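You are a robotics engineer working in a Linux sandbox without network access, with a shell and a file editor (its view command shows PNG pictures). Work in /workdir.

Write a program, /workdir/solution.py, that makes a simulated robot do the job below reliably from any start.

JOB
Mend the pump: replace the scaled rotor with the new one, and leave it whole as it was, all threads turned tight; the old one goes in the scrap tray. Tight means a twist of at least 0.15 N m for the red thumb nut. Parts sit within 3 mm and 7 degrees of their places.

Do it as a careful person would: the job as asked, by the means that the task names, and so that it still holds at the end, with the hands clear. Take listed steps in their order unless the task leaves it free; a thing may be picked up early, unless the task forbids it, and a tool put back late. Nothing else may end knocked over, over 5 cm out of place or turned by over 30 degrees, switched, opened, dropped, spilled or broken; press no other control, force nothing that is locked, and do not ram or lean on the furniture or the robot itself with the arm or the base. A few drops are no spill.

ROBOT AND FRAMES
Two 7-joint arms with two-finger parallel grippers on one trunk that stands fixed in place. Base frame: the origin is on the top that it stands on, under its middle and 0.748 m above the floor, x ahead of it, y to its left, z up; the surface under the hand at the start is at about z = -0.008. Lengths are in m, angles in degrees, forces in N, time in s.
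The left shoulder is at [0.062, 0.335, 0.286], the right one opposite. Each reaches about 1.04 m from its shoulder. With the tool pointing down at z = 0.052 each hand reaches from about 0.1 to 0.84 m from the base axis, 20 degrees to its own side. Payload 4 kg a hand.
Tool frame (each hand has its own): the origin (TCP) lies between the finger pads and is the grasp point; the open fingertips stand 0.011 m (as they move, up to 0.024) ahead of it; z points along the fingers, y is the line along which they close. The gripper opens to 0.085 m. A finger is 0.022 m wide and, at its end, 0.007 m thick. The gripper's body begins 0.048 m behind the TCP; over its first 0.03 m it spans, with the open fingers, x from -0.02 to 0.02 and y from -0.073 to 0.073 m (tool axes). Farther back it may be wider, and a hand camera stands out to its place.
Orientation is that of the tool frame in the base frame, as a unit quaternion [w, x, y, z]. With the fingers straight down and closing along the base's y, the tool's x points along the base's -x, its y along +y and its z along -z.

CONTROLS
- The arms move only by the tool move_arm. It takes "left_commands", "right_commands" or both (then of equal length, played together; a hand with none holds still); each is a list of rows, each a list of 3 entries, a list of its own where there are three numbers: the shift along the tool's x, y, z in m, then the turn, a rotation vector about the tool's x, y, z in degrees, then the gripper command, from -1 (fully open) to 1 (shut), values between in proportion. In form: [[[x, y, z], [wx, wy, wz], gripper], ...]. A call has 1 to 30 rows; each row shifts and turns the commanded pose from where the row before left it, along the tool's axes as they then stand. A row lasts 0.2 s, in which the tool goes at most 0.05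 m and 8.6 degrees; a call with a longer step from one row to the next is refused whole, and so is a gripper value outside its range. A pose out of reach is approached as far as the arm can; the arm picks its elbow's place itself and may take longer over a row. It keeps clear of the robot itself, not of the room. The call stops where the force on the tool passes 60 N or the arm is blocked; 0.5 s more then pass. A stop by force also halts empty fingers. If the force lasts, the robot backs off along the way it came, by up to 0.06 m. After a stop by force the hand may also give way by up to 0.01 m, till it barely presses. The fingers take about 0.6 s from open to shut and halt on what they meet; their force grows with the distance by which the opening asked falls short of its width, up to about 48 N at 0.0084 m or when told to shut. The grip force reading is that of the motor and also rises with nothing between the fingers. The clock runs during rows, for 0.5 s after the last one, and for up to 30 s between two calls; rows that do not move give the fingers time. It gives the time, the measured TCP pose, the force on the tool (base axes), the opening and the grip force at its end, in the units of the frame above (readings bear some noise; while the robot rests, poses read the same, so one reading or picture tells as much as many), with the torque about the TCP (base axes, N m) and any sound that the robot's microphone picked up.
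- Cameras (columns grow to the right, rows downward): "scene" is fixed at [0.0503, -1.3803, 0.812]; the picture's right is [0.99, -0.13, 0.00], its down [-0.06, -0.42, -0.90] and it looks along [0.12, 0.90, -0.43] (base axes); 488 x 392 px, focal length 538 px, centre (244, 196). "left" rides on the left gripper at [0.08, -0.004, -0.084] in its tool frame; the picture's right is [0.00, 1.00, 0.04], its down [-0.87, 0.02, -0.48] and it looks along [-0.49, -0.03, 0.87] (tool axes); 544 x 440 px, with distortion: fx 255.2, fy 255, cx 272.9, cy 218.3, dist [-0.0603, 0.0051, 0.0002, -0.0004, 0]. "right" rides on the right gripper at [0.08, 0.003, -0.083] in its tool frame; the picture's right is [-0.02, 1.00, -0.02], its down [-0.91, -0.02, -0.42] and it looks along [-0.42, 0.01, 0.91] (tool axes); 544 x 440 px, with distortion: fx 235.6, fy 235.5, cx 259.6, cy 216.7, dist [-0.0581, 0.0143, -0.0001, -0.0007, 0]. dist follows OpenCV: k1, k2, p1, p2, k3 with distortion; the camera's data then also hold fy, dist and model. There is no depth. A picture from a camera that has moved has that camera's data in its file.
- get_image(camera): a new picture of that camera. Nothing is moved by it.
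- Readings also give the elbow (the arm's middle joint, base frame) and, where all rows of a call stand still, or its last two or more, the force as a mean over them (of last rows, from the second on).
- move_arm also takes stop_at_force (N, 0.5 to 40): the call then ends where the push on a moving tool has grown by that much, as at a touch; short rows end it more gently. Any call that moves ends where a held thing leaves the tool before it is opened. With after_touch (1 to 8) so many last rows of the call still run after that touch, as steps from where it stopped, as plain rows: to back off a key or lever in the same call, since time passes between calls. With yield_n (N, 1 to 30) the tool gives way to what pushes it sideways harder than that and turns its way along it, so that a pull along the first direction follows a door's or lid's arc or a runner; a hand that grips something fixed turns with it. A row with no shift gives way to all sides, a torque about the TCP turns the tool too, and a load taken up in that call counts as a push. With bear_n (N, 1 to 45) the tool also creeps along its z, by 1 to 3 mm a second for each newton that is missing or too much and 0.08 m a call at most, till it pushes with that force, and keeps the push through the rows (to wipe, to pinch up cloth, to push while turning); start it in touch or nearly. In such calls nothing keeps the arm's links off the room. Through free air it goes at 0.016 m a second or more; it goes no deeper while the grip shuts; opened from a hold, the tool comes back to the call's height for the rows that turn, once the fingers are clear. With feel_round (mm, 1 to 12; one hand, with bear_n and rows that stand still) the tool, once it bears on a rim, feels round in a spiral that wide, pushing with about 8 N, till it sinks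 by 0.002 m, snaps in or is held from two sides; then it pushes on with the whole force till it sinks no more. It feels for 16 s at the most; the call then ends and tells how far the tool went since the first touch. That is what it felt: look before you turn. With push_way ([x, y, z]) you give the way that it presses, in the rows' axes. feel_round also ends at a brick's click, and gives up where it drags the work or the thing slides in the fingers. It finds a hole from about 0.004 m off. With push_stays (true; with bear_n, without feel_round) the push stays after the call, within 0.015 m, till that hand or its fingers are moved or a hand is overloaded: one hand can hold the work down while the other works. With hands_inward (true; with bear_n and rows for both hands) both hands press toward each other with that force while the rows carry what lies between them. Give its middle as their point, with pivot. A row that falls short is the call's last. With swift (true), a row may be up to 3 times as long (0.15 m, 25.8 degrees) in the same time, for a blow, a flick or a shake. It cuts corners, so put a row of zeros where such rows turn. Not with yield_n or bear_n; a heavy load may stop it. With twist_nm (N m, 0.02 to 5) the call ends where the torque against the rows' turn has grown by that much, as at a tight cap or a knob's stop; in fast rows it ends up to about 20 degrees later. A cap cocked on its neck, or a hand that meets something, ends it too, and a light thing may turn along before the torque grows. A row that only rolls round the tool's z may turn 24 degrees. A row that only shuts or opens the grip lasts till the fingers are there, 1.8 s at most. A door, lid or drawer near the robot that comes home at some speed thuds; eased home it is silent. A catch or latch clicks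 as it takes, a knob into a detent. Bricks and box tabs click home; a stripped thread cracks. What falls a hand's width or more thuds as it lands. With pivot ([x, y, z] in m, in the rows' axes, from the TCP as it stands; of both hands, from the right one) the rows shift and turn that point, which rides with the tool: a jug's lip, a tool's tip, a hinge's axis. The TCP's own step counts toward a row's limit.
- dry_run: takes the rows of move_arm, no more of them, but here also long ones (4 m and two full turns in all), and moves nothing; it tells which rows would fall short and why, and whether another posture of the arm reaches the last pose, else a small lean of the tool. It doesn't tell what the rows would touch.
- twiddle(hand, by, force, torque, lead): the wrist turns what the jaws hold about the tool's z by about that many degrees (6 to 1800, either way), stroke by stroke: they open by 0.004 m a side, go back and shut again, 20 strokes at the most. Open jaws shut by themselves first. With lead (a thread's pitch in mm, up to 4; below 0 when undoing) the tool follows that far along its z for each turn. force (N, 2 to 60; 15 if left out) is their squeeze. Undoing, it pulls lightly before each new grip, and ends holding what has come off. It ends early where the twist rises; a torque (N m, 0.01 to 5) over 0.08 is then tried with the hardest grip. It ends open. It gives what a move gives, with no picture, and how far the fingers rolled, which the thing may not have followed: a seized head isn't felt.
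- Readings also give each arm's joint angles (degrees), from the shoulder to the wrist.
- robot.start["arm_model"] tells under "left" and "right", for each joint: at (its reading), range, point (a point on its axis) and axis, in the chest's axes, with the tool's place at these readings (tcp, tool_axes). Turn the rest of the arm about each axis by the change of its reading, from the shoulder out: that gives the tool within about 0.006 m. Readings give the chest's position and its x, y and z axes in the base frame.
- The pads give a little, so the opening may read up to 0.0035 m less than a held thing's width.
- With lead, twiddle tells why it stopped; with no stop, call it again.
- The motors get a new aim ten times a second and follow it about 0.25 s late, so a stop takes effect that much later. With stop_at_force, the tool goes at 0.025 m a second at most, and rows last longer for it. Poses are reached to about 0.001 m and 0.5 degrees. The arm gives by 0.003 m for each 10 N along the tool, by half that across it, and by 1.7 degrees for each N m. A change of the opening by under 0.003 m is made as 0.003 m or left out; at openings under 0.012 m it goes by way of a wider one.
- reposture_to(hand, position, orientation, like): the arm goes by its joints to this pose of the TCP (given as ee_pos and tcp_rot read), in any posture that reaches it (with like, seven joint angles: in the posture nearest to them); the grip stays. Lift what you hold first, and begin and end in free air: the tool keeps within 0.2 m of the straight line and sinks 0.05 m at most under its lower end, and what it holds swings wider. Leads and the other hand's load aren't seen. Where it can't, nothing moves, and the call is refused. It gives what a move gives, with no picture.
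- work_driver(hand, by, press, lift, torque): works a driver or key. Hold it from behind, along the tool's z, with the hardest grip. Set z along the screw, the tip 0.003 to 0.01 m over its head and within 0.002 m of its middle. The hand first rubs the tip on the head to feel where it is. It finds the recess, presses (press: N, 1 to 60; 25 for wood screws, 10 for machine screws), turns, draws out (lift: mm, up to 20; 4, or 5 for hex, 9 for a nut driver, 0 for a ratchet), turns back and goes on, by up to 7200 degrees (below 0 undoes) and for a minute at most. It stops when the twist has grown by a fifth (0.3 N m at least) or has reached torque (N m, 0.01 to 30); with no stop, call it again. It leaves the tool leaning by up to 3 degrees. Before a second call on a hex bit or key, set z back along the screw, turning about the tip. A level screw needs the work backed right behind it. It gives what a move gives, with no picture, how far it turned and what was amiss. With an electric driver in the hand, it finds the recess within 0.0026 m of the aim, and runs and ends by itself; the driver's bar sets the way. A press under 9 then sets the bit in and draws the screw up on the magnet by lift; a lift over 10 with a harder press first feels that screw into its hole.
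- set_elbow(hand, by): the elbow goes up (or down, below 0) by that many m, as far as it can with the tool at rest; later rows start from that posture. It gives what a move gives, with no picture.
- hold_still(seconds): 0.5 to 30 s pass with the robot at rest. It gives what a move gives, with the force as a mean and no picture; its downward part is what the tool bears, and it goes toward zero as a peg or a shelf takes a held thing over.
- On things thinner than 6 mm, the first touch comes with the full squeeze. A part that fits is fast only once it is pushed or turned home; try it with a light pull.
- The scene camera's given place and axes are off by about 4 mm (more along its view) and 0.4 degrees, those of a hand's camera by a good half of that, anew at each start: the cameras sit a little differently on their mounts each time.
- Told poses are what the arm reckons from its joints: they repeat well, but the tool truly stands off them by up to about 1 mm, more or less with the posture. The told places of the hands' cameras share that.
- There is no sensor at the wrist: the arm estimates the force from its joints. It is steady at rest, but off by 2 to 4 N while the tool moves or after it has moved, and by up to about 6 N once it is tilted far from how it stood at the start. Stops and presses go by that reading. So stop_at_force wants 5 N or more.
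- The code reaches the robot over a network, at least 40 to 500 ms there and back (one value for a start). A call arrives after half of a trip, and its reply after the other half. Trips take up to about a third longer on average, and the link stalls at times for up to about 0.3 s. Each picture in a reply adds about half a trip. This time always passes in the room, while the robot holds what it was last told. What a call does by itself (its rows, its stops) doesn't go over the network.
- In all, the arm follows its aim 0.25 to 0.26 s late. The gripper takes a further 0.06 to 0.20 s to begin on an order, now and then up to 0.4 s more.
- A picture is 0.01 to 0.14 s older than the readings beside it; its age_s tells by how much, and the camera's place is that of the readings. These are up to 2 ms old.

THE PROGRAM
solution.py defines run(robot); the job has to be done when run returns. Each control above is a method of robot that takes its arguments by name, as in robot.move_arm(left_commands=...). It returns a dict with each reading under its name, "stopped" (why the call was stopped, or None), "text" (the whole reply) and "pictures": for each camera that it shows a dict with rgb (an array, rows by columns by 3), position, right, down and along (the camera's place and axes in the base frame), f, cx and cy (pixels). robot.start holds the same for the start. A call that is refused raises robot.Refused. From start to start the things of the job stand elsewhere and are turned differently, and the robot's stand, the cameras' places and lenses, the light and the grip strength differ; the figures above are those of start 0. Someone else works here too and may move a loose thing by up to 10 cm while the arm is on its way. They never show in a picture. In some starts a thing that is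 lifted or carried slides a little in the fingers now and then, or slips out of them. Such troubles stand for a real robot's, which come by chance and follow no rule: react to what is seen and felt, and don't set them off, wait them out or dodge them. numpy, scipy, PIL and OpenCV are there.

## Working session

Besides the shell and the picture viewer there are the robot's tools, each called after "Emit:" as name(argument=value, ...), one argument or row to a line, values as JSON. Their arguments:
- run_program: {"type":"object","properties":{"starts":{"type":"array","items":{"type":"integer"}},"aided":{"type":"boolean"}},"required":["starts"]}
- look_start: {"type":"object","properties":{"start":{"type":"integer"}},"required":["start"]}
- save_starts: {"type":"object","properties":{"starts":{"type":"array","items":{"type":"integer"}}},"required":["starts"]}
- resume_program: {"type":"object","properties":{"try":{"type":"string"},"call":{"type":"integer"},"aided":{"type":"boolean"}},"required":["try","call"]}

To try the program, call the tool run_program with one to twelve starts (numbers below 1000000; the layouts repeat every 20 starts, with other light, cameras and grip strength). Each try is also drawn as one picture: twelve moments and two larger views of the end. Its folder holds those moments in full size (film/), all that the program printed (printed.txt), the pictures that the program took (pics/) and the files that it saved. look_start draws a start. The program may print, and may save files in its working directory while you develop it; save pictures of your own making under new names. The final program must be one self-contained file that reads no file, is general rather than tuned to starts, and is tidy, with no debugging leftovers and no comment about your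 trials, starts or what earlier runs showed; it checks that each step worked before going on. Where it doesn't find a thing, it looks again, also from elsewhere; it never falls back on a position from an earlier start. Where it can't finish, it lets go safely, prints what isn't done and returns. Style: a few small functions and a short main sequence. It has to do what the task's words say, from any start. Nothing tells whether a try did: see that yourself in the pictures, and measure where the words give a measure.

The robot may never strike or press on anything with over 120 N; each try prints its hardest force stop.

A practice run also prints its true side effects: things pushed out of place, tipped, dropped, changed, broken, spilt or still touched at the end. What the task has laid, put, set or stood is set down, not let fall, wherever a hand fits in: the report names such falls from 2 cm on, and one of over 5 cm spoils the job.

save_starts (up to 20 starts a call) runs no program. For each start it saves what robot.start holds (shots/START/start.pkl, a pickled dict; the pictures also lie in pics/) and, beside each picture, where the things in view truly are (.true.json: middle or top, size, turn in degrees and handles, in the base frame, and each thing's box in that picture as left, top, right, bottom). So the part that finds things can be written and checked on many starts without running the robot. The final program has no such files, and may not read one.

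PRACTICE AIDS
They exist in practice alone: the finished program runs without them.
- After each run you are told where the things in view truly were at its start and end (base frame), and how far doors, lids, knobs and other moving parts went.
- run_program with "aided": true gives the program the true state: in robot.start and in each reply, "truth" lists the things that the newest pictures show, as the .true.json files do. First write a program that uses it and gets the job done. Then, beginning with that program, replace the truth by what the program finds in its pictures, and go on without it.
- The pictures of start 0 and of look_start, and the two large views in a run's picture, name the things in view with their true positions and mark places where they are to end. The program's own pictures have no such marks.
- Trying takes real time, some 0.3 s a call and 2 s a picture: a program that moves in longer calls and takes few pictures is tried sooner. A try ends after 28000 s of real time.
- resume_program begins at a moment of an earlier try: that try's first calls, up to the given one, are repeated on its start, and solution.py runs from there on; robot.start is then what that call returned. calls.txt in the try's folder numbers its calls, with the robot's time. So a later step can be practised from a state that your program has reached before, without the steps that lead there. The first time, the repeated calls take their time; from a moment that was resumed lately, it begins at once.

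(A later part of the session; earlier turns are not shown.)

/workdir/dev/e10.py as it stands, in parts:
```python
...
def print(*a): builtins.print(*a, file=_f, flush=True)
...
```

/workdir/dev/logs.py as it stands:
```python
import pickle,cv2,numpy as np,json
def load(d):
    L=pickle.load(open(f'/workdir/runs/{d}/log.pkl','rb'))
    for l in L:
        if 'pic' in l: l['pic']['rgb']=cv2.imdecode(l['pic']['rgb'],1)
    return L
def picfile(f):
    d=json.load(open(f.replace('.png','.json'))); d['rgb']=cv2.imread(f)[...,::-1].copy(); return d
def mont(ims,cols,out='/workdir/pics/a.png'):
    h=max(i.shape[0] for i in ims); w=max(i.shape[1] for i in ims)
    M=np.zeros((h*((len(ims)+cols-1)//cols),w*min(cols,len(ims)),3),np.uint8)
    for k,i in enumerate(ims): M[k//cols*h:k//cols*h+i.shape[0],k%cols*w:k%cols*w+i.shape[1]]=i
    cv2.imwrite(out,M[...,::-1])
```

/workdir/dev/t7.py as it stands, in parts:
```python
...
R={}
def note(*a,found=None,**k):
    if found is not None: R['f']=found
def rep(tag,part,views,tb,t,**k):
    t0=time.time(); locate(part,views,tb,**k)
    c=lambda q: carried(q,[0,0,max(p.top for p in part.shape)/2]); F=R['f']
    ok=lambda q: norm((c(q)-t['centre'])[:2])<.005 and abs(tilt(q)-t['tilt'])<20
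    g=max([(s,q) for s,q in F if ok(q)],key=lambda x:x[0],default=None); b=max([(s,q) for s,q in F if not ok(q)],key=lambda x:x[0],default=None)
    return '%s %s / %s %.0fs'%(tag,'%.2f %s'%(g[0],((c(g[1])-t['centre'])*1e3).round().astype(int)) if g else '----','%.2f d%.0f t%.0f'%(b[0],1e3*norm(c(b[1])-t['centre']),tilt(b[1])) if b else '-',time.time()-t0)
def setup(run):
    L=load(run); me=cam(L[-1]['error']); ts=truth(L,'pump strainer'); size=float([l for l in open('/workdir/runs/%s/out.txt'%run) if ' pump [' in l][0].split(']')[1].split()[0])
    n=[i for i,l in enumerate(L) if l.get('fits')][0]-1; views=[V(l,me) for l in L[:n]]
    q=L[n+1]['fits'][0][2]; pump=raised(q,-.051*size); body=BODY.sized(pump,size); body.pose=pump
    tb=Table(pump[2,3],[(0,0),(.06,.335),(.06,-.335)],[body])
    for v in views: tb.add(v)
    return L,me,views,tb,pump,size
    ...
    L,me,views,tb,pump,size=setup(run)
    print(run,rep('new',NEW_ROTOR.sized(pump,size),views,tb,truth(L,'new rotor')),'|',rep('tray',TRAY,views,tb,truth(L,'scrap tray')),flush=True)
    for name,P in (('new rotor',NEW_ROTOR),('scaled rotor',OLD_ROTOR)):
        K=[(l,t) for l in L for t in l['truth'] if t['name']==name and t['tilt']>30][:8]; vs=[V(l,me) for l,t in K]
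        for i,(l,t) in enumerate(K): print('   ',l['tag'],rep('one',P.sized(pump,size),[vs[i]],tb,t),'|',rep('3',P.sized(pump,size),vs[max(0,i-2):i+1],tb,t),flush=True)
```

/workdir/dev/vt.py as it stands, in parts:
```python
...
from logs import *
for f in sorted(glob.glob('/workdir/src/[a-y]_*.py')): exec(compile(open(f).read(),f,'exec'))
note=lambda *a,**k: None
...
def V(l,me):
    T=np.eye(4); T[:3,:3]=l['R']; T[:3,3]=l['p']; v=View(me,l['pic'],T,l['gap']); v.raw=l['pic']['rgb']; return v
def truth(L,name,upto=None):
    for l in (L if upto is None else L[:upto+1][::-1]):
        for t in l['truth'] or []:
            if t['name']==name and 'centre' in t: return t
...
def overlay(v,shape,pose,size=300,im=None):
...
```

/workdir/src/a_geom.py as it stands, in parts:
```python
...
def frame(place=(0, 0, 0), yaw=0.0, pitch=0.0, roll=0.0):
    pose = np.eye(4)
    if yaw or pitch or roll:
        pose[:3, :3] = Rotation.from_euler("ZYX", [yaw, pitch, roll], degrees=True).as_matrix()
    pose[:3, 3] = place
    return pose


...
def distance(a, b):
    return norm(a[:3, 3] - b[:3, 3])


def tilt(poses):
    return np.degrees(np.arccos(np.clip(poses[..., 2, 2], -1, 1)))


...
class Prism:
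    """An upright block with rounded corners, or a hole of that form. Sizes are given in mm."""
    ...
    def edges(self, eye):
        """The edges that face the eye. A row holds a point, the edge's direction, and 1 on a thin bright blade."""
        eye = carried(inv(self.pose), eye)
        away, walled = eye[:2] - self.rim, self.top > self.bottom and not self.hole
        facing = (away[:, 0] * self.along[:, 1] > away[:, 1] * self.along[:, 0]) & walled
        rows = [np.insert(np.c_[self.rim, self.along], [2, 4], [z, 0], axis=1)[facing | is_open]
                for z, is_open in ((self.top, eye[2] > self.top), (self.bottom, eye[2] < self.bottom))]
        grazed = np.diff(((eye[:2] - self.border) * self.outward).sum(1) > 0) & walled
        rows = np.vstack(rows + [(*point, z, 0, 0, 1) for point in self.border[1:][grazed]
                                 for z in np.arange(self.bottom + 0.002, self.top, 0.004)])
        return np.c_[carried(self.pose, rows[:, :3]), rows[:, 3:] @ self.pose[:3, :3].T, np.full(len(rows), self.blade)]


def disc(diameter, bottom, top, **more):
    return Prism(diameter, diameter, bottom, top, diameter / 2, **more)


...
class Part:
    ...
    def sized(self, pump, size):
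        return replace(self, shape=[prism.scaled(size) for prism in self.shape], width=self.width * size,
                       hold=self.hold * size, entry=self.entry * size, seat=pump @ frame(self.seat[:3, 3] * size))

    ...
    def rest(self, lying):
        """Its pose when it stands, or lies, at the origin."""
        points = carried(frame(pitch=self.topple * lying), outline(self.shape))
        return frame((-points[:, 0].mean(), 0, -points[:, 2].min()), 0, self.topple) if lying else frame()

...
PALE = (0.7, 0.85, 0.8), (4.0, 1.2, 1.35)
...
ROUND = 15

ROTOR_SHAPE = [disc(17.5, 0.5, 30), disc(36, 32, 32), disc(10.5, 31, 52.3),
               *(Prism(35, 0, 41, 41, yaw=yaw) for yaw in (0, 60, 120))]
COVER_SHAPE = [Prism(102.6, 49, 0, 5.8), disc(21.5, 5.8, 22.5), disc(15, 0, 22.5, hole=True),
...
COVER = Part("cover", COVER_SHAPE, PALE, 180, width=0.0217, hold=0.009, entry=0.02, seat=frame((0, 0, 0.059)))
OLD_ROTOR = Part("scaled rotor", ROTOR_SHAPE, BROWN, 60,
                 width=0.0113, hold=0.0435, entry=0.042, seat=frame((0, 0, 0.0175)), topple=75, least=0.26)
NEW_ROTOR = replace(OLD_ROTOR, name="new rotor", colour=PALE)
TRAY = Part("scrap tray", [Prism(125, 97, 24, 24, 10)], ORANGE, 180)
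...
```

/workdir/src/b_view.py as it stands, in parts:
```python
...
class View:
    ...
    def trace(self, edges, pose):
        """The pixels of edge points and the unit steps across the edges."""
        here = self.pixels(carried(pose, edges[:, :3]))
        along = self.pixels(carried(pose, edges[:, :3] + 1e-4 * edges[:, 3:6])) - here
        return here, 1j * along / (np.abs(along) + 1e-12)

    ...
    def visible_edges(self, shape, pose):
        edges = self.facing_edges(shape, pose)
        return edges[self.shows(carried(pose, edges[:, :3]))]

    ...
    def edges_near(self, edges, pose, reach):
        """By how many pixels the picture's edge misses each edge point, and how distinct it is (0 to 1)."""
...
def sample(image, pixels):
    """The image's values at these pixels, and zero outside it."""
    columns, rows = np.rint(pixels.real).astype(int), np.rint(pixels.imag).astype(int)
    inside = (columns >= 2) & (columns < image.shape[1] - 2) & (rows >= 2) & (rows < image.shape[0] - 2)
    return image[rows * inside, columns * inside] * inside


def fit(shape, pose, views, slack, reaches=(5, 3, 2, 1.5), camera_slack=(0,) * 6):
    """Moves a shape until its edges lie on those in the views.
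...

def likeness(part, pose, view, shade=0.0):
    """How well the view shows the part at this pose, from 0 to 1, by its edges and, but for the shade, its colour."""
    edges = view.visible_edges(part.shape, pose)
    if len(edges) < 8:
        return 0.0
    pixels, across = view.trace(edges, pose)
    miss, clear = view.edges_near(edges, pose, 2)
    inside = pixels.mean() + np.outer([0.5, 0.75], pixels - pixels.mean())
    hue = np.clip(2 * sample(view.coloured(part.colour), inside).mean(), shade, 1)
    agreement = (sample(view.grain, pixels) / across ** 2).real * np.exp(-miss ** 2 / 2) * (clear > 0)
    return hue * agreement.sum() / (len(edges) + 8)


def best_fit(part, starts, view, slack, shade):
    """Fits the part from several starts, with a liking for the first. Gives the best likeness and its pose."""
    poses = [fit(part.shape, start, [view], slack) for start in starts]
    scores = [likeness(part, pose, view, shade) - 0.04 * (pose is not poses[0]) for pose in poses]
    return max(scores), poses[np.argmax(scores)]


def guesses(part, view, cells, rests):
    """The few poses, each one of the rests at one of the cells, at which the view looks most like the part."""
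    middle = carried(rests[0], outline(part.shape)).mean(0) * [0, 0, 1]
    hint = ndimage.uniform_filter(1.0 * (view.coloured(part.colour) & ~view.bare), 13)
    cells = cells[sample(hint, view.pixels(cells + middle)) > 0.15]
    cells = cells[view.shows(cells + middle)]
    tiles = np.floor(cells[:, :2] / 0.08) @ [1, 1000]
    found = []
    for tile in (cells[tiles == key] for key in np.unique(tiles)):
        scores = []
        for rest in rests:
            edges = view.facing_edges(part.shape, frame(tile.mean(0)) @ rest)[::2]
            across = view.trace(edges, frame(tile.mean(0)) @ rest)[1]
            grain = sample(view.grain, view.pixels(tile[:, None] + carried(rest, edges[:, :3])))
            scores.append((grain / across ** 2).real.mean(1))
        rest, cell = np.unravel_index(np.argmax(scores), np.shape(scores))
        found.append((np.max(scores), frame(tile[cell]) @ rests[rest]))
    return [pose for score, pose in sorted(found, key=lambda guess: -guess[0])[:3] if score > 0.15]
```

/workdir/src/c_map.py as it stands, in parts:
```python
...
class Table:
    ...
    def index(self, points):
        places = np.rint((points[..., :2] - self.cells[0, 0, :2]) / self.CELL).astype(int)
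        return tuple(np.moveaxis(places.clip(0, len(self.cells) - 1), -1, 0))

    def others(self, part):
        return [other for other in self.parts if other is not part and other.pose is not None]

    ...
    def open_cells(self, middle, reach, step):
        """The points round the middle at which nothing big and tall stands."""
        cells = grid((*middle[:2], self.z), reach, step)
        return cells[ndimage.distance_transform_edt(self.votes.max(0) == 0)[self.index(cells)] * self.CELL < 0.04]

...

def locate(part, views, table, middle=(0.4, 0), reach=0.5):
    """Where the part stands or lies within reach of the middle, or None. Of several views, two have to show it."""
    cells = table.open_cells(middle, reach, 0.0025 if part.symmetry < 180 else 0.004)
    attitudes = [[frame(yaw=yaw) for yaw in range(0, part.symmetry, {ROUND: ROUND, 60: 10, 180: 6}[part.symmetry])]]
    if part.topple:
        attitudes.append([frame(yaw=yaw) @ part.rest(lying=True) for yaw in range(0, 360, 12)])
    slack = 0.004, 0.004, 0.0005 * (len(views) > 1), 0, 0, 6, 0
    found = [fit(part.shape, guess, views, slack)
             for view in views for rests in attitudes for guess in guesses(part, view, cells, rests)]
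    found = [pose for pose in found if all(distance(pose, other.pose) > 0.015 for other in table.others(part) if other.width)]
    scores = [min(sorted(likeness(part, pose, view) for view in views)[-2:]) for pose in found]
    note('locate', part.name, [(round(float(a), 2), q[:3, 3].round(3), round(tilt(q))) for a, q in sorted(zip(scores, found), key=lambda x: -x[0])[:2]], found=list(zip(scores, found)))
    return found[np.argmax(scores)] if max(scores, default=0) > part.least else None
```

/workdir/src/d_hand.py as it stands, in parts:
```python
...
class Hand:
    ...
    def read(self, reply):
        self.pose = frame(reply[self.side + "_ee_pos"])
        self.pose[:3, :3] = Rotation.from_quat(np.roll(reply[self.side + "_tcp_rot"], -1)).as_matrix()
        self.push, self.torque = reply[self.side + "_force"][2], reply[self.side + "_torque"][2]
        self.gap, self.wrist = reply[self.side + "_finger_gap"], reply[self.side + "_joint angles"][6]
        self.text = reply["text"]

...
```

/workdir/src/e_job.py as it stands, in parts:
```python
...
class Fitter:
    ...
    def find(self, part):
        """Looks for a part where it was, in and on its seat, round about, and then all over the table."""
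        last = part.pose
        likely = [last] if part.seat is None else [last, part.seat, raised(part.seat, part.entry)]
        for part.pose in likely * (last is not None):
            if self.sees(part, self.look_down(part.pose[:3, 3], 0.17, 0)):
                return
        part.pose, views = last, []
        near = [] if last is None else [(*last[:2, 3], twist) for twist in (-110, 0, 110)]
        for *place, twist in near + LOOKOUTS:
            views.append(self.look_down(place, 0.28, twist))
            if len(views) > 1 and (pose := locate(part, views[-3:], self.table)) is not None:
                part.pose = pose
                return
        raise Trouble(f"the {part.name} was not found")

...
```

```bash
cd /workdir/dev; sed -i 's/^def rep(/import vt; vt.note=note\ndef rep(/' t7.py; export OMP_NUM_THREADS=1; (python t7.py 015_start{7,0,1,2,3} > /tmp/a.txt 2>&1 &  python t7.py 015_start{8,4,5,6,9} > /tmp/b.txt 2>&1; wait); cat /tmp/a.txt /tmp/b.txt
```

```text
015_start7 new 0.45 [0 0 1] / 0.39 d509 t75 54s | tray 0.73 [-2  0  0] / 0.52 d18 t0 5s
    251 one 0.29 [1 2 0] / 0.13 d286 t0 2s | 3 0.29 [1 2 0] / 0.13 d286 t0 2s
    255 one ---- / 0.33 d638 t75 3s | 3 0.23 [1 2 0] / 0.11 d257 t0 6s
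    259 one ---- / 0.33 d685 t75 3s | 3 0.25 [1 1 0] / 0.14 d288 t0 9s
    264 one ---- / 0.40 d492 t75 2s | 3 ---- / 0.23 d490 t75 10s
    272 one ---- / 0.30 d330 t75 3s | 3 ---- / 0.17 d492 t75 9s
    276 one ---- / 0.40 d476 t75 3s | 3 ---- / 0.15 d492 t75 10s
    280 one ---- / 0.35 d583 t75 3s | 3 ---- / 0.12 d275 t0 10s
    284 one ---- / 0.24 d401 t75 4s | 3 ---- / 0.10 d141 t0 11s
015_start0 new 0.33 [0 0 0] / 0.42 d188 t75 47s | tray 0.55 [-4  3  0] / 0.61 d5 t0 4s
015_start1 new 0.44 [-1  0  1] / 0.27 d533 t75 46s | tray 0.62 [1 0 0] / 0.48 d20 t0 4s
015_start2 new 0.34 [1 1 0] / 0.34 d656 t75 44s | tray 0.69 [-1  2  0] / 0.50 d39 t0 4s
015_start3 new 0.32 [-1  1  0] / 0.42 d599 t75 43s | tray 0.49 [-4  2 -1] / 0.48 d6 t0 4s
015_start8 new 0.37 [0 0 1] / 0.35 d73 t75 45s | tray 0.72 [-3  2  0] / 0.45 d33 t0 3s
    303 one 0.44 [-1  0  0] / 0.32 d26 t75 2s | 3 0.44 [-1  0  0] / 0.32 d26 t75 2s
    307 one 0.38 [-2 -1  0] / 0.19 d61 t75 6s | 3 0.33 [-1  0  0] / 0.16 d26 t75 8s
    311 one 0.50 [-1  0  0] / 0.19 d223 t0 8s | 3 0.44 [-1  0  0] / 0.19 d202 t75 17s
    316 one ---- / 0.37 d339 t75 4s | 3 0.38 [-1  0  1] / 0.22 d202 t75 20s
    348 one ---- / 0.44 d423 t75 6s | 3 0.38 [-1  0  0] / 0.17 d223 t0 19s
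    352 one ---- / 0.29 d562 t75 6s | 3 ---- / 0.16 d223 t75 16s
    356 one ---- / 0.38 d525 t75 7s | 3 ---- / 0.17 d379 t75 19s
    360 one ---- / 0.44 d541 t75 7s | 3 ---- / 0.17 d559 t75 20s
015_start4 new 0.41 [-1  1  1] / 0.31 d93 t75 43s | tray 0.62 [3 1 0] / 0.39 d26 t0 4s
015_start5 new 0.45 [-1  0  0] / 0.32 d209 t75 43s | tray 0.54 [ 0 -3 -1] / 0.57 d6 t0 4s
015_start6 new 0.41 [-1  1  1] / 0.44 d291 t75 54s | tray 0.75 [-1  2  0] / 0.41 d36 t0 5s
015_start9 new 0.54 [0 0 1] / 0.37 d299 t75 51s | tray 0.66 [1 1 1] / 0.33 d36 t0 4s
```

```bash
cd /workdir/dev; cat > t8.py <<'E'
from t7 import *
ims=[]
for run,name,P in (('015_start7','scaled rotor',OLD_ROTOR),('015_start8','new rotor',NEW_ROTOR)):
    L,me,views,tb,pump,size=setup(run); part=P.sized(pump,size)
    K=[(l,t) for l in L for t in l['truth'] if t['name']==name and t['tilt']>30][:8]; vs=[V(l,me) for l,t in K]
    locate(part,vs[:3],tb); q=max(R['f'],key=lambda x:x[0])[1]; print(np.round([likeness(part,q,v) for v in vs],2))
    ims+=[overlay(v,part.shape,q,250) for v in vs[:4]]
    for v in vs[3:5]:
        locate(part,[v],tb); ims.append(overlay(v,part.shape,max(R['f'],key=lambda x:x[0])[1],250))
mont(ims,6)
E
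OMP_NUM_THREADS=1 python t8.py
```

```text
[0.29 0.25 0.18 0.07 0.3  0.24 0.2  0.07]
[ 0.44  0.33  0.49  0.37  0.39  0.34  0.32 -0.02]
```

View /workdir/pics/a.png

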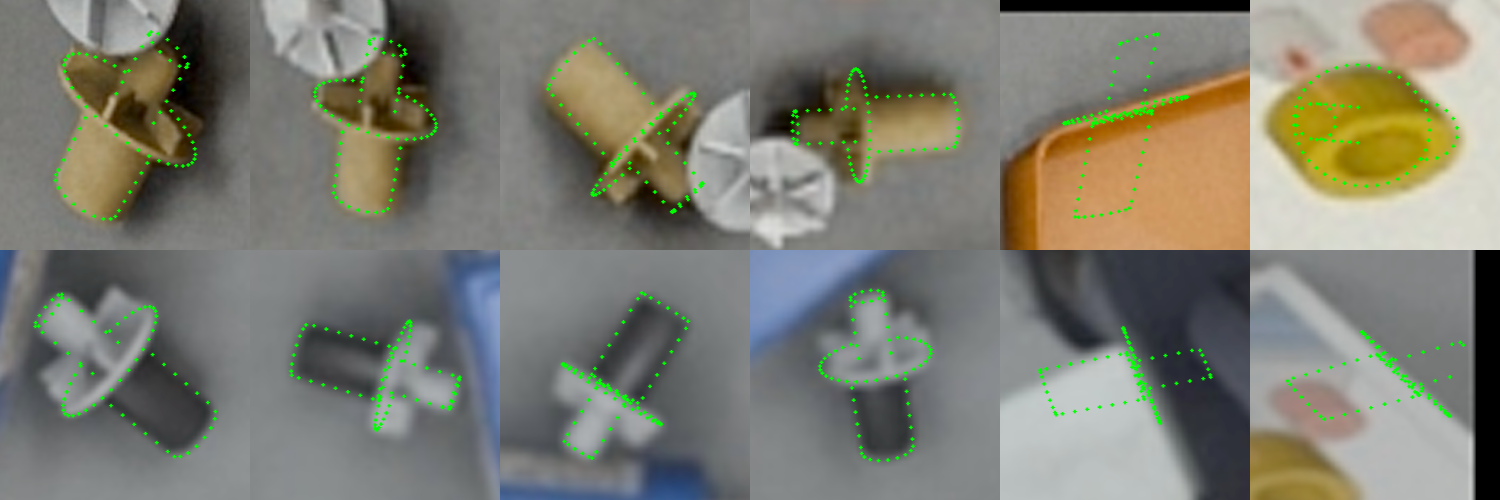

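```bash
cd /workdir && python - <<'E'
def sub(f,a,b):
    s=open(f).read(); assert s.count(a)==1,(f,a,s.count(a)); open(f,'w').write(s.replace(a,b))
f='src/b_view.py'
sub(f,'''def likeness(''','''def all_round(agreement, across):
    """The mean agreement of edge points with a picture, less what is owed to edges of one direction alone."""
    mean = agreement.mean(-1)
    return mean - np.abs((agreement * across ** 2).mean(-1) - mean * (across ** 2).mean())


def likeness(''')
sub(f,'return hue * agreement.sum() / (len(edges) + 8)','return hue * all_round(agreement, across) * len(edges) / (len(edges) + 8)')
sub(f,'scores.append((grain / across ** 2).real.mean(1))','scores.append(all_round((grain / across ** 2).real, across))')
sub(f,'np.arange(self.bottom + 0.002, self.top, 0.004)','np.arange(self.bottom + 0.002, self.top, 0.0025)')
sub(f,'[:3] if score > 0.15]','[:3] if score > 0.12]')
f='src/a_geom.py'
sub(f,'''ROTOR_SHAPE = [disc(17.5, 0.5, 30), disc(36, 32, 32), disc(10.5, 31, 52.3),
               *(Prism(35, 0, 41, 41, yaw=yaw) for yaw in (0, 60, 120))]''','''IMPELLER = [disc(36, 32, 32), disc(10.5, 31, 52.3), *(Prism(35, 0, 41, 41, yaw=yaw) for yaw in (0, 60, 120))]''')
sub(f,'"scaled rotor", ROTOR_SHAPE,','"scaled rotor", [disc(19.7, 0.5, 30), *IMPELLER],')
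sub(f,'name="new rotor", colour=PALE)','name="new rotor", shape=[disc(17.5, 0.5, 30), *IMPELLER], colour=PALE)')
f='src/c_map.py'
s=open(f).read()
s=s[:s.index('def locate(')]+'''def locate(part, views, table, lying=False):
    """Where on the table at least two of the views show the part, or None."""
    cells = table.open_cells((0.4, 0), 0.5, 0.0025 if part.symmetry < 180 else 0.004)
    yaws = range(0, 360, 12) if lying else range(0, part.symmetry, {ROUND: ROUND, 60: 10, 180: 6}[part.symmetry])
    rests = [frame(yaw=yaw) @ part.rest(lying) for yaw in yaws]
    hits = [best_fit(part, [guess], view, (0.004, 0.004, 0, 0, 0, 6, 0))
            for view in views for guess in guesses(part, view, cells, rests)]
    found = [fit(part.shape, pose, views, (0.004, 0.004, 0.002 if lying else 0.0005, 0, 0, 6, 0))
             for score, pose in hits if score > 0.7 * part.least
             and all(distance(pose, other.pose) > 0.015 for other in table.others(part) if other.width)]
    scores = [sorted(likeness(part, pose, view) for view in views)[-2] for pose in found]
    note('locate', part.name, [(round(float(a), 2), q[:3, 3].round(3), round(tilt(q))) for a, q in sorted(zip(scores, found), key=lambda x: -x[0])[:2]], found=list(zip(scores, found)))
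    return found[np.argmax(scores)] if max(scores, default=0) > part.least else None
'''
open(f,'w').write(s)
sub('src/b_view.py','def best_fit(part, starts, view, slack, shade):','def best_fit(part, starts, view, slack, shade=0.0):')
sub('src/e_job.py','''            if len(views) > 1 and (pose := locate(part, views[-3:], self.table)) is not None:
                part.pose = pose
                return
''','''            for lying in {False, part.topple > 0}:
                if len(views) > 1 and (pose := locate(part, views[-3:], self.table, lying)) is not None:
                    part.pose = pose
                    return
''')
sub('dev/t7.py',"for i,(l,t) in enumerate(K): print('   ',l['tag'],rep('one',P.sized(pump,size),[vs[i]],tb,t),'|',rep('3',P.sized(pump,size),vs[max(0,i-2):i+1],tb,t),flush=True)",
"for i,(l,t) in list(enumerate(K))[1:6]: print('   ',l['tag'],rep('up',P.sized(pump,size),vs[max(0,i-2):i+1],tb,t),'|',rep('lying',P.sized(pump,size),vs[max(0,i-2):i+1],tb,t,lying=True),flush=True)")
sub('dev/t7.py',"truth(L,'scrap tray')),flush=True)","truth(L,'scrap tray')),'|',*[rep(n,P.sized(pump,size),views[-7:-4],tb,dict(centre=np.zeros(3),tilt=0),lying=True) for n,P in (('Ln',NEW_ROTOR),('Lo',OLD_ROTOR))],flush=True)")
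E
cd dev; export OMP_NUM_THREADS=1; (python t7.py 015_start{7,0,1,2,3} > /tmp/a.txt 2>&1 &  python t7.py 015_start{8,4,5,6,9} > /tmp/b.txt 2>&1; wait); cat /tmp/a.txt /tmp/b.txt | sed 's/---- \/ //g'
```

```text
015_start7 new 0.40 [0 0 1] / 0.16 d280 t75 60s | tray 0.74 [-2  0  0] / 0.47 d27 t0 6s
    251 one 0.24 [1 2 0] / 0.24 d311 t75 2s | 3 0.24 [1 2 0] / 0.24 d311 t75 2s
    255 one 0.18 [-3  4  0] / 0.08 d691 t75 4s | 3 0.21 [1 2 0] / 0.14 d311 t75 7s
    259 one 0.20 d454 t75 3s | 3 0.21 [1 2 0] / 0.21 d310 t75 10s
    264 one 0.22 d306 t75 3s | 3 0.14 [-2  3  0] / 0.10 d489 t75 10s
    272 one 0.29 [2 2 0] / 0.25 d330 t75 4s | 3 0.11 [1 2 0] / 0.12 d559 t75 10s
    276 one 0.15 d310 t75 4s | 3 0.23 [1 2 0] / 0.08 d559 t75 10s
    280 one 0.29 [-1  2  0] / 0.17 d288 t75 4s | 3 0.26 [-1  1  0] / 0.07 d452 t75 11s
    284 one 0.10 d59 t75 4s | 3 0.22 [-2  2  0] / 0.07 d253 t0 12s
015_start0 new 0.24 [0 0 0] / 0.15 d183 t75 50s | tray 0.49 [-4  3  0] / 0.47 d6 t0 4s
015_start1 new 0.36 [-1  0  1] / 0.18 d433 t75 51s | tray 0.57 [1 0 0] / 0.48 d29 t0 4s
015_start2 new 0.27 [1 1 0] / 0.19 d337 t75 49s | tray 0.66 [-1  2  0] / 0.38 d39 t0 4s
015_start3 new 0.27 [-1  1  0] / 0.20 d244 t75 47s | tray 0.42 [-2 -3 -1] / 0.35 d20 t0 5s
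015_start8 new 0.28 [0 0 1] / 0.12 d559 t0 49s | tray 0.67 [-2  2  0] / 0.36 d33 t0 4s
    303 one 0.41 [-1  0  0] / 0.11 d207 t75 3s | 3 0.41 [-1  0  0] / 0.11 d207 t75 3s
    307 one 0.32 [-2 -1  0] / 0.15 d233 t75 7s | 3 0.30 [-1  0  0] / 0.03 d232 t75 10s
    311 one 0.40 [-1  0  0] / 0.14 d223 t0 9s | 3 0.41 [-1  0  0] / 0.08 d207 t75 20s
    316 one 0.34 [-2  0  0] / 0.10 d92 t75 4s | 3 0.36 [-1  0  1] / 0.12 d223 t0 21s
    348 one 0.38 [0 0 0] / 0.32 d360 t75 6s | 3 0.36 [-1  0  0] / 0.13 d223 t0 20s
    352 one 0.32 [-1  1  0] / 0.26 d563 t75 6s | 3 0.35 [-1  0  0] / 0.08 d92 t75 17s
    356 one 0.30 [-1  1  0] / 0.17 d400 t75 8s | 3 0.33 [-1  0  0] / 0.03 d13 t0 21s
    360 one 0.23 d231 t75 8s | 3 0.29 [-1  1  0] / 0.03 d563 t75 22s
015_start4 new 0.33 [-1  1  1] / 0.19 d440 t75 46s | tray 0.58 [3 1 0] / 0.33 d22 t0 4s
015_start5 new 0.35 [-1  0  0] / 0.15 d372 t75 47s | tray 0.50 [ 0 -3 -1] / 0.48 d6 t0 4s
015_start6 new 0.32 [-1  1  1] / 0.13 d320 t75 58s | tray 0.73 [-1  2  1] / 0.32 d36 t0 5s
015_start9 new 0.48 [0 0 1] / 0.20 d172 t75 56s | tray 0.64 [1 1 1] / 0.33 d26 t0 4sTraceback (most recent call last):
  File "<stdin>", line 13, in <module>
  File "<stdin>", line 2, in sub
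AssertionError: ('src/b_view.py', 'np.arange(self.bottom + 0.002, self.top, 0.004)', 0)
```

```bash
cd /workdir && cat > dev/ed.py <<'E'
def sub(f,a,b):
    s=open(f).read(); assert s.count(a)==1,(f,a,s.count(a)); open(f,'w').write(s.replace(a,b))
def cut(f,a,b,new):
    s=open(f).read(); i=s.index(a); j=s.index(b,i) if b else len(s); open(f,'w').write(s[:i]+new+s[j:])
A,B,C,D,E=['/workdir/src/'+n for n in ('a_geom.py','b_view.py','c_map.py','d_hand.py','e_job.py')]
E
PYTHONPATH=dev python - <<'X' &&
from ed import *
sub(A,'np.arange(self.bottom + 0.002, self.top, 0.004)','np.arange(self.bottom + 0.002, self.top, 0.0025)')
sub(B,'[:3] if score > 0.15]','[:3] if score > 0.12]')
sub(A,'''ROTOR_SHAPE = [disc(17.5, 0.5, 30), disc(36, 32, 32), disc(10.5, 31, 52.3),
               *(Prism(35, 0, 41, 41, yaw=yaw) for yaw in (0, 60, 120))]''','''IMPELLER = [disc(36, 32, 32), disc(10.5, 31, 52.3), *(Prism(35, 0, 41, 41, yaw=yaw) for yaw in (0, 60, 120))]''')
sub(A,'"scaled rotor", ROTOR_SHAPE,','"scaled rotor", [disc(19.7, 0.5, 30), *IMPELLER],')
sub(A,'name="new rotor", colour=PALE)','name="new rotor", shape=[disc(17.5, 0.5, 30), *IMPELLER], colour=PALE)')
cut(C,'def locate(',None,'''def locate(part, views, table, lying=False):
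    """Where on the table at least two of the views show the part, or None."""
    cells = table.open_cells((0.4, 0), 0.5, 0.0025 if part.symmetry < 180 else 0.004)
    yaws = range(0, 360, 12) if lying else range(0, part.symmetry, {ROUND: ROUND, 60: 10, 180: 6}[part.symmetry])
    rests = [frame(yaw=yaw) @ part.rest(lying) for yaw in yaws]
    hits = [best_fit(part, [guess], view, (0.004, 0.004, 0, 0, 0, 6, 0))
            for view in views for guess in guesses(part, view, cells, rests)]
    found = [fit(part.shape, pose, views, (0.004, 0.004, 0.002 if lying else 0.0005, 0, 0, 6, 0))
             for score, pose in hits if score > 0.7 * part.least
             and all(distance(pose, other.pose) > 0.015 for other in table.others(part) if other.width)]
    scores = [sorted(likeness(part, pose, view) for view in views)[-2] for pose in found]
    note('locate', part.name, [(round(float(a), 2), q[:3, 3].round(3), round(tilt(q))) for a, q in sorted(zip(scores, found), key=lambda x: -x[0])[:2]], found=list(zip(scores, found)))
    return found[np.argmax(scores)] if max(scores, default=0) > part.least else None
''')
sub(B,'def best_fit(part, starts, view, slack, shade):','def best_fit(part, starts, view, slack, shade=0.0):')
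sub(E,'''            if len(views) > 1 and (pose := locate(part, views[-3:], self.table)) is not None:
                part.pose = pose
                return
''','''            for lying in {False, part.topple > 0}:
                if len(views) > 1 and (pose := locate(part, views[-3:], self.table, lying)) is not None:
                    part.pose = pose
                    return
''')
sub('dev/t7.py',"for i,(l,t) in enumerate(K): print('   ',l['tag'],rep('one',P.sized(pump,size),[vs[i]],tb,t),'|',rep('3',P.sized(pump,size),vs[max(0,i-2):i+1],tb,t),flush=True)",
"for i,(l,t) in list(enumerate(K))[1:6]: print('   ',l['tag'],rep('up',P.sized(pump,size),vs[max(0,i-2):i+1],tb,t),'|',rep('lying',P.sized(pump,size),vs[max(0,i-2):i+1],tb,t,lying=True),flush=True)")
sub('dev/t7.py',"truth(L,'scrap tray')),flush=True)","truth(L,'scrap tray')),'|',*[rep(n,P.sized(pump,size),views[-7:-4],tb,dict(centre=np.zeros(3),tilt=0),lying=True) for n,P in (('Ln',NEW_ROTOR),('Lo',OLD_ROTOR))],flush=True)")
X
{ cd dev; export OMP_NUM_THREADS=1; (python t7.py 015_start{7,0,1,2,3} > /tmp/a.txt 2>&1 &  python t7.py 015_start{8,4,5,6,9} > /tmp/b.txt 2>&1; wait); cat /tmp/a.txt /tmp/b.txt | sed 's/---- \/ /F/g'; }
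```

```text
015_start7 new 0.37 [0 0 1] / 0.08 d612 t0 15s | tray 0.74 [-2  0  0] / 0.48 d28 t0 5s | Ln F0.12 d881 t75 18s Lo F0.20 d558 t75 8s
    255 up F- 2s | lying 0.19 [1 1 0] / 0.12 d311 t75 5s
    259 up F- 3s | lying 0.20 [1 1 0] / 0.19 d311 t75 8s
    264 up F- 3s | lying F-0.11 d305 t75 8s
    272 up F- 3s | lying 0.08 [2 1 1] / -0.07 d330 t75 8s
    276 up F- 3s | lying 0.17 [2 1 1] / 0.13 d6 t75 8s
015_start0 new 0.23 [0 0 0] / 0.00 d418 t0 12s | tray 0.48 [-1  2  0] / 0.48 d5 t0 3s | Ln F0.08 d434 t75 16s Lo F-0.00 d730 t75 6s
015_start1 new 0.35 [-1  0  1] / - 12s | tray 0.58 [-1  2  1] / 0.51 d30 t0 3s | Ln F0.01 d543 t75 16s Lo F0.00 d520 t75 3s
015_start2 new 0.25 [1 1 0] / - 11s | tray 0.66 [-2  3  0] / 0.41 d37 t0 3s | Ln F0.13 d467 t75 15s Lo F- 4s
015_start3 new 0.27 [-1  1  0] / - 10s | tray 0.40 [ 1  2 -1] / 0.44 d5 t0 4s | Ln F0.04 d547 t75 15s Lo F0.09 d355 t75 5s
015_start8 new 0.29 [0 0 1] / 0.13 d560 t0 12s | tray 0.67 [-2  2  0] / 0.36 d32 t0 3s | Ln F0.00 d801 t75 16s Lo F0.19 d685 t75 6s
    307 up F- 3s | lying 0.31 [-1  0  1] / - 8s
    311 up F- 5s | lying 0.36 [-1  0  1] / 0.16 d460 t75 16s
    316 up F- 5s | lying 0.33 [-2  0  1] / 0.16 d460 t75 17s
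    348 up F- 5s | lying 0.37 [-1  0  1] / 0.01 d463 t75 17s
    352 up F- 4s | lying 0.38 [-1  0  1] / 0.00 d564 t75 14s
015_start4 new 0.33 [-1  1  1] / - 11s | tray 0.58 [3 1 0] / - 3s | Ln F0.18 d538 t75 15s Lo F0.17 d538 t75 5s
015_start5 new 0.33 [-1  0  0] / 0.00 d556 t0 11s | tray 0.50 [ 0 -3 -1] / 0.49 d6 t0 4s | Ln F0.04 d407 t75 15s Lo F0.03 d469 t75 3s
015_start6 new 0.31 [-1  1  1] / - 14s | tray 0.73 [-1  1  0] / 0.32 d44 t0 4s | Ln F0.00 d687 t75 20s Lo F0.12 d578 t75 6s
015_start9 new 0.42 [0 0 1] / 0.00 d542 t0 13s | tray 0.67 [-4  3  1] / 0.29 d32 t0 3s | Ln F0.11 d635 t75 17s Lo F0.17 d466 t75 5s
```

```bash
cd /workdir/dev; cat >> vt.py <<'E'
def overlay2(v,shape,pose,size=300):
    e=v.visible_edges(shape,pose)
    if len(e)==0: return cv2.resize(v.raw,(size,size))
    h,a=v.trace(e,pose); c=(h.real.min()+h.real.max())/2+1j*(h.imag.min()+h.imag.max())/2
    miss,clear=v.edges_near(e,pose,2); ag=(sample(v.grain,h)/a**2).real*np.exp(-miss**2/2)*(clear>0)
    r=max(np.abs((h-c).real).max(),np.abs((h-c).imag).max())*1.2+4; k=size/2/r
    M=np.array([[k,0,size/2-k*c.real],[0,k,size/2-k*c.imag]]); im=cv2.warpAffine(v.raw,M,(size,size),flags=cv2.INTER_CUBIC)
    im=(255*(im/255.)**0.75).astype(np.uint8)
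    for p,g in zip((h-c)*k+size/2*(1+1j),ag): cv2.circle(im,(int(p.real*16),int(p.imag*16)),26,(0,255,0) if g>.35 else (255,0,0) if g<-.15 else (0,0,255),-1,cv2.LINE_AA,4)
    return im
E
cat > t8.py <<'E'
from t7 import *
ims=[]
for run,name,P in (('015_start7','scaled rotor',OLD_ROTOR),('015_start8','new rotor',NEW_ROTOR)):
    L,me,views,tb,pump,size=setup(run); part=P.sized(pump,size)
    K=[(l,t) for l in L for t in l['truth'] if t['name']==name and t['tilt']>30][:8]; vs=[V(l,me) for l,t in K]
    locate(part,vs[:3],tb,True); F=sorted(R['f'],key=lambda x:-x[0]); q=F[0][1]; print(np.round([likeness(part,q,v) for v in vs],2))
    ims+=[overlay2(v,part.shape,q,250) for v in vs[:5]]
    f=[p for s,p in F if distance(p,q)>.03][0]; ims.append(overlay2(vs[2],part.shape,f,250))
mont(ims,6)
E
OMP_NUM_THREADS=1 python t8.py
```

```text
[0.26 0.2  0.13 0.01 0.26 0.18 0.16 0.05]
[ 0.41  0.3   0.36  0.38  0.37  0.36  0.28 -0.1 ]
```

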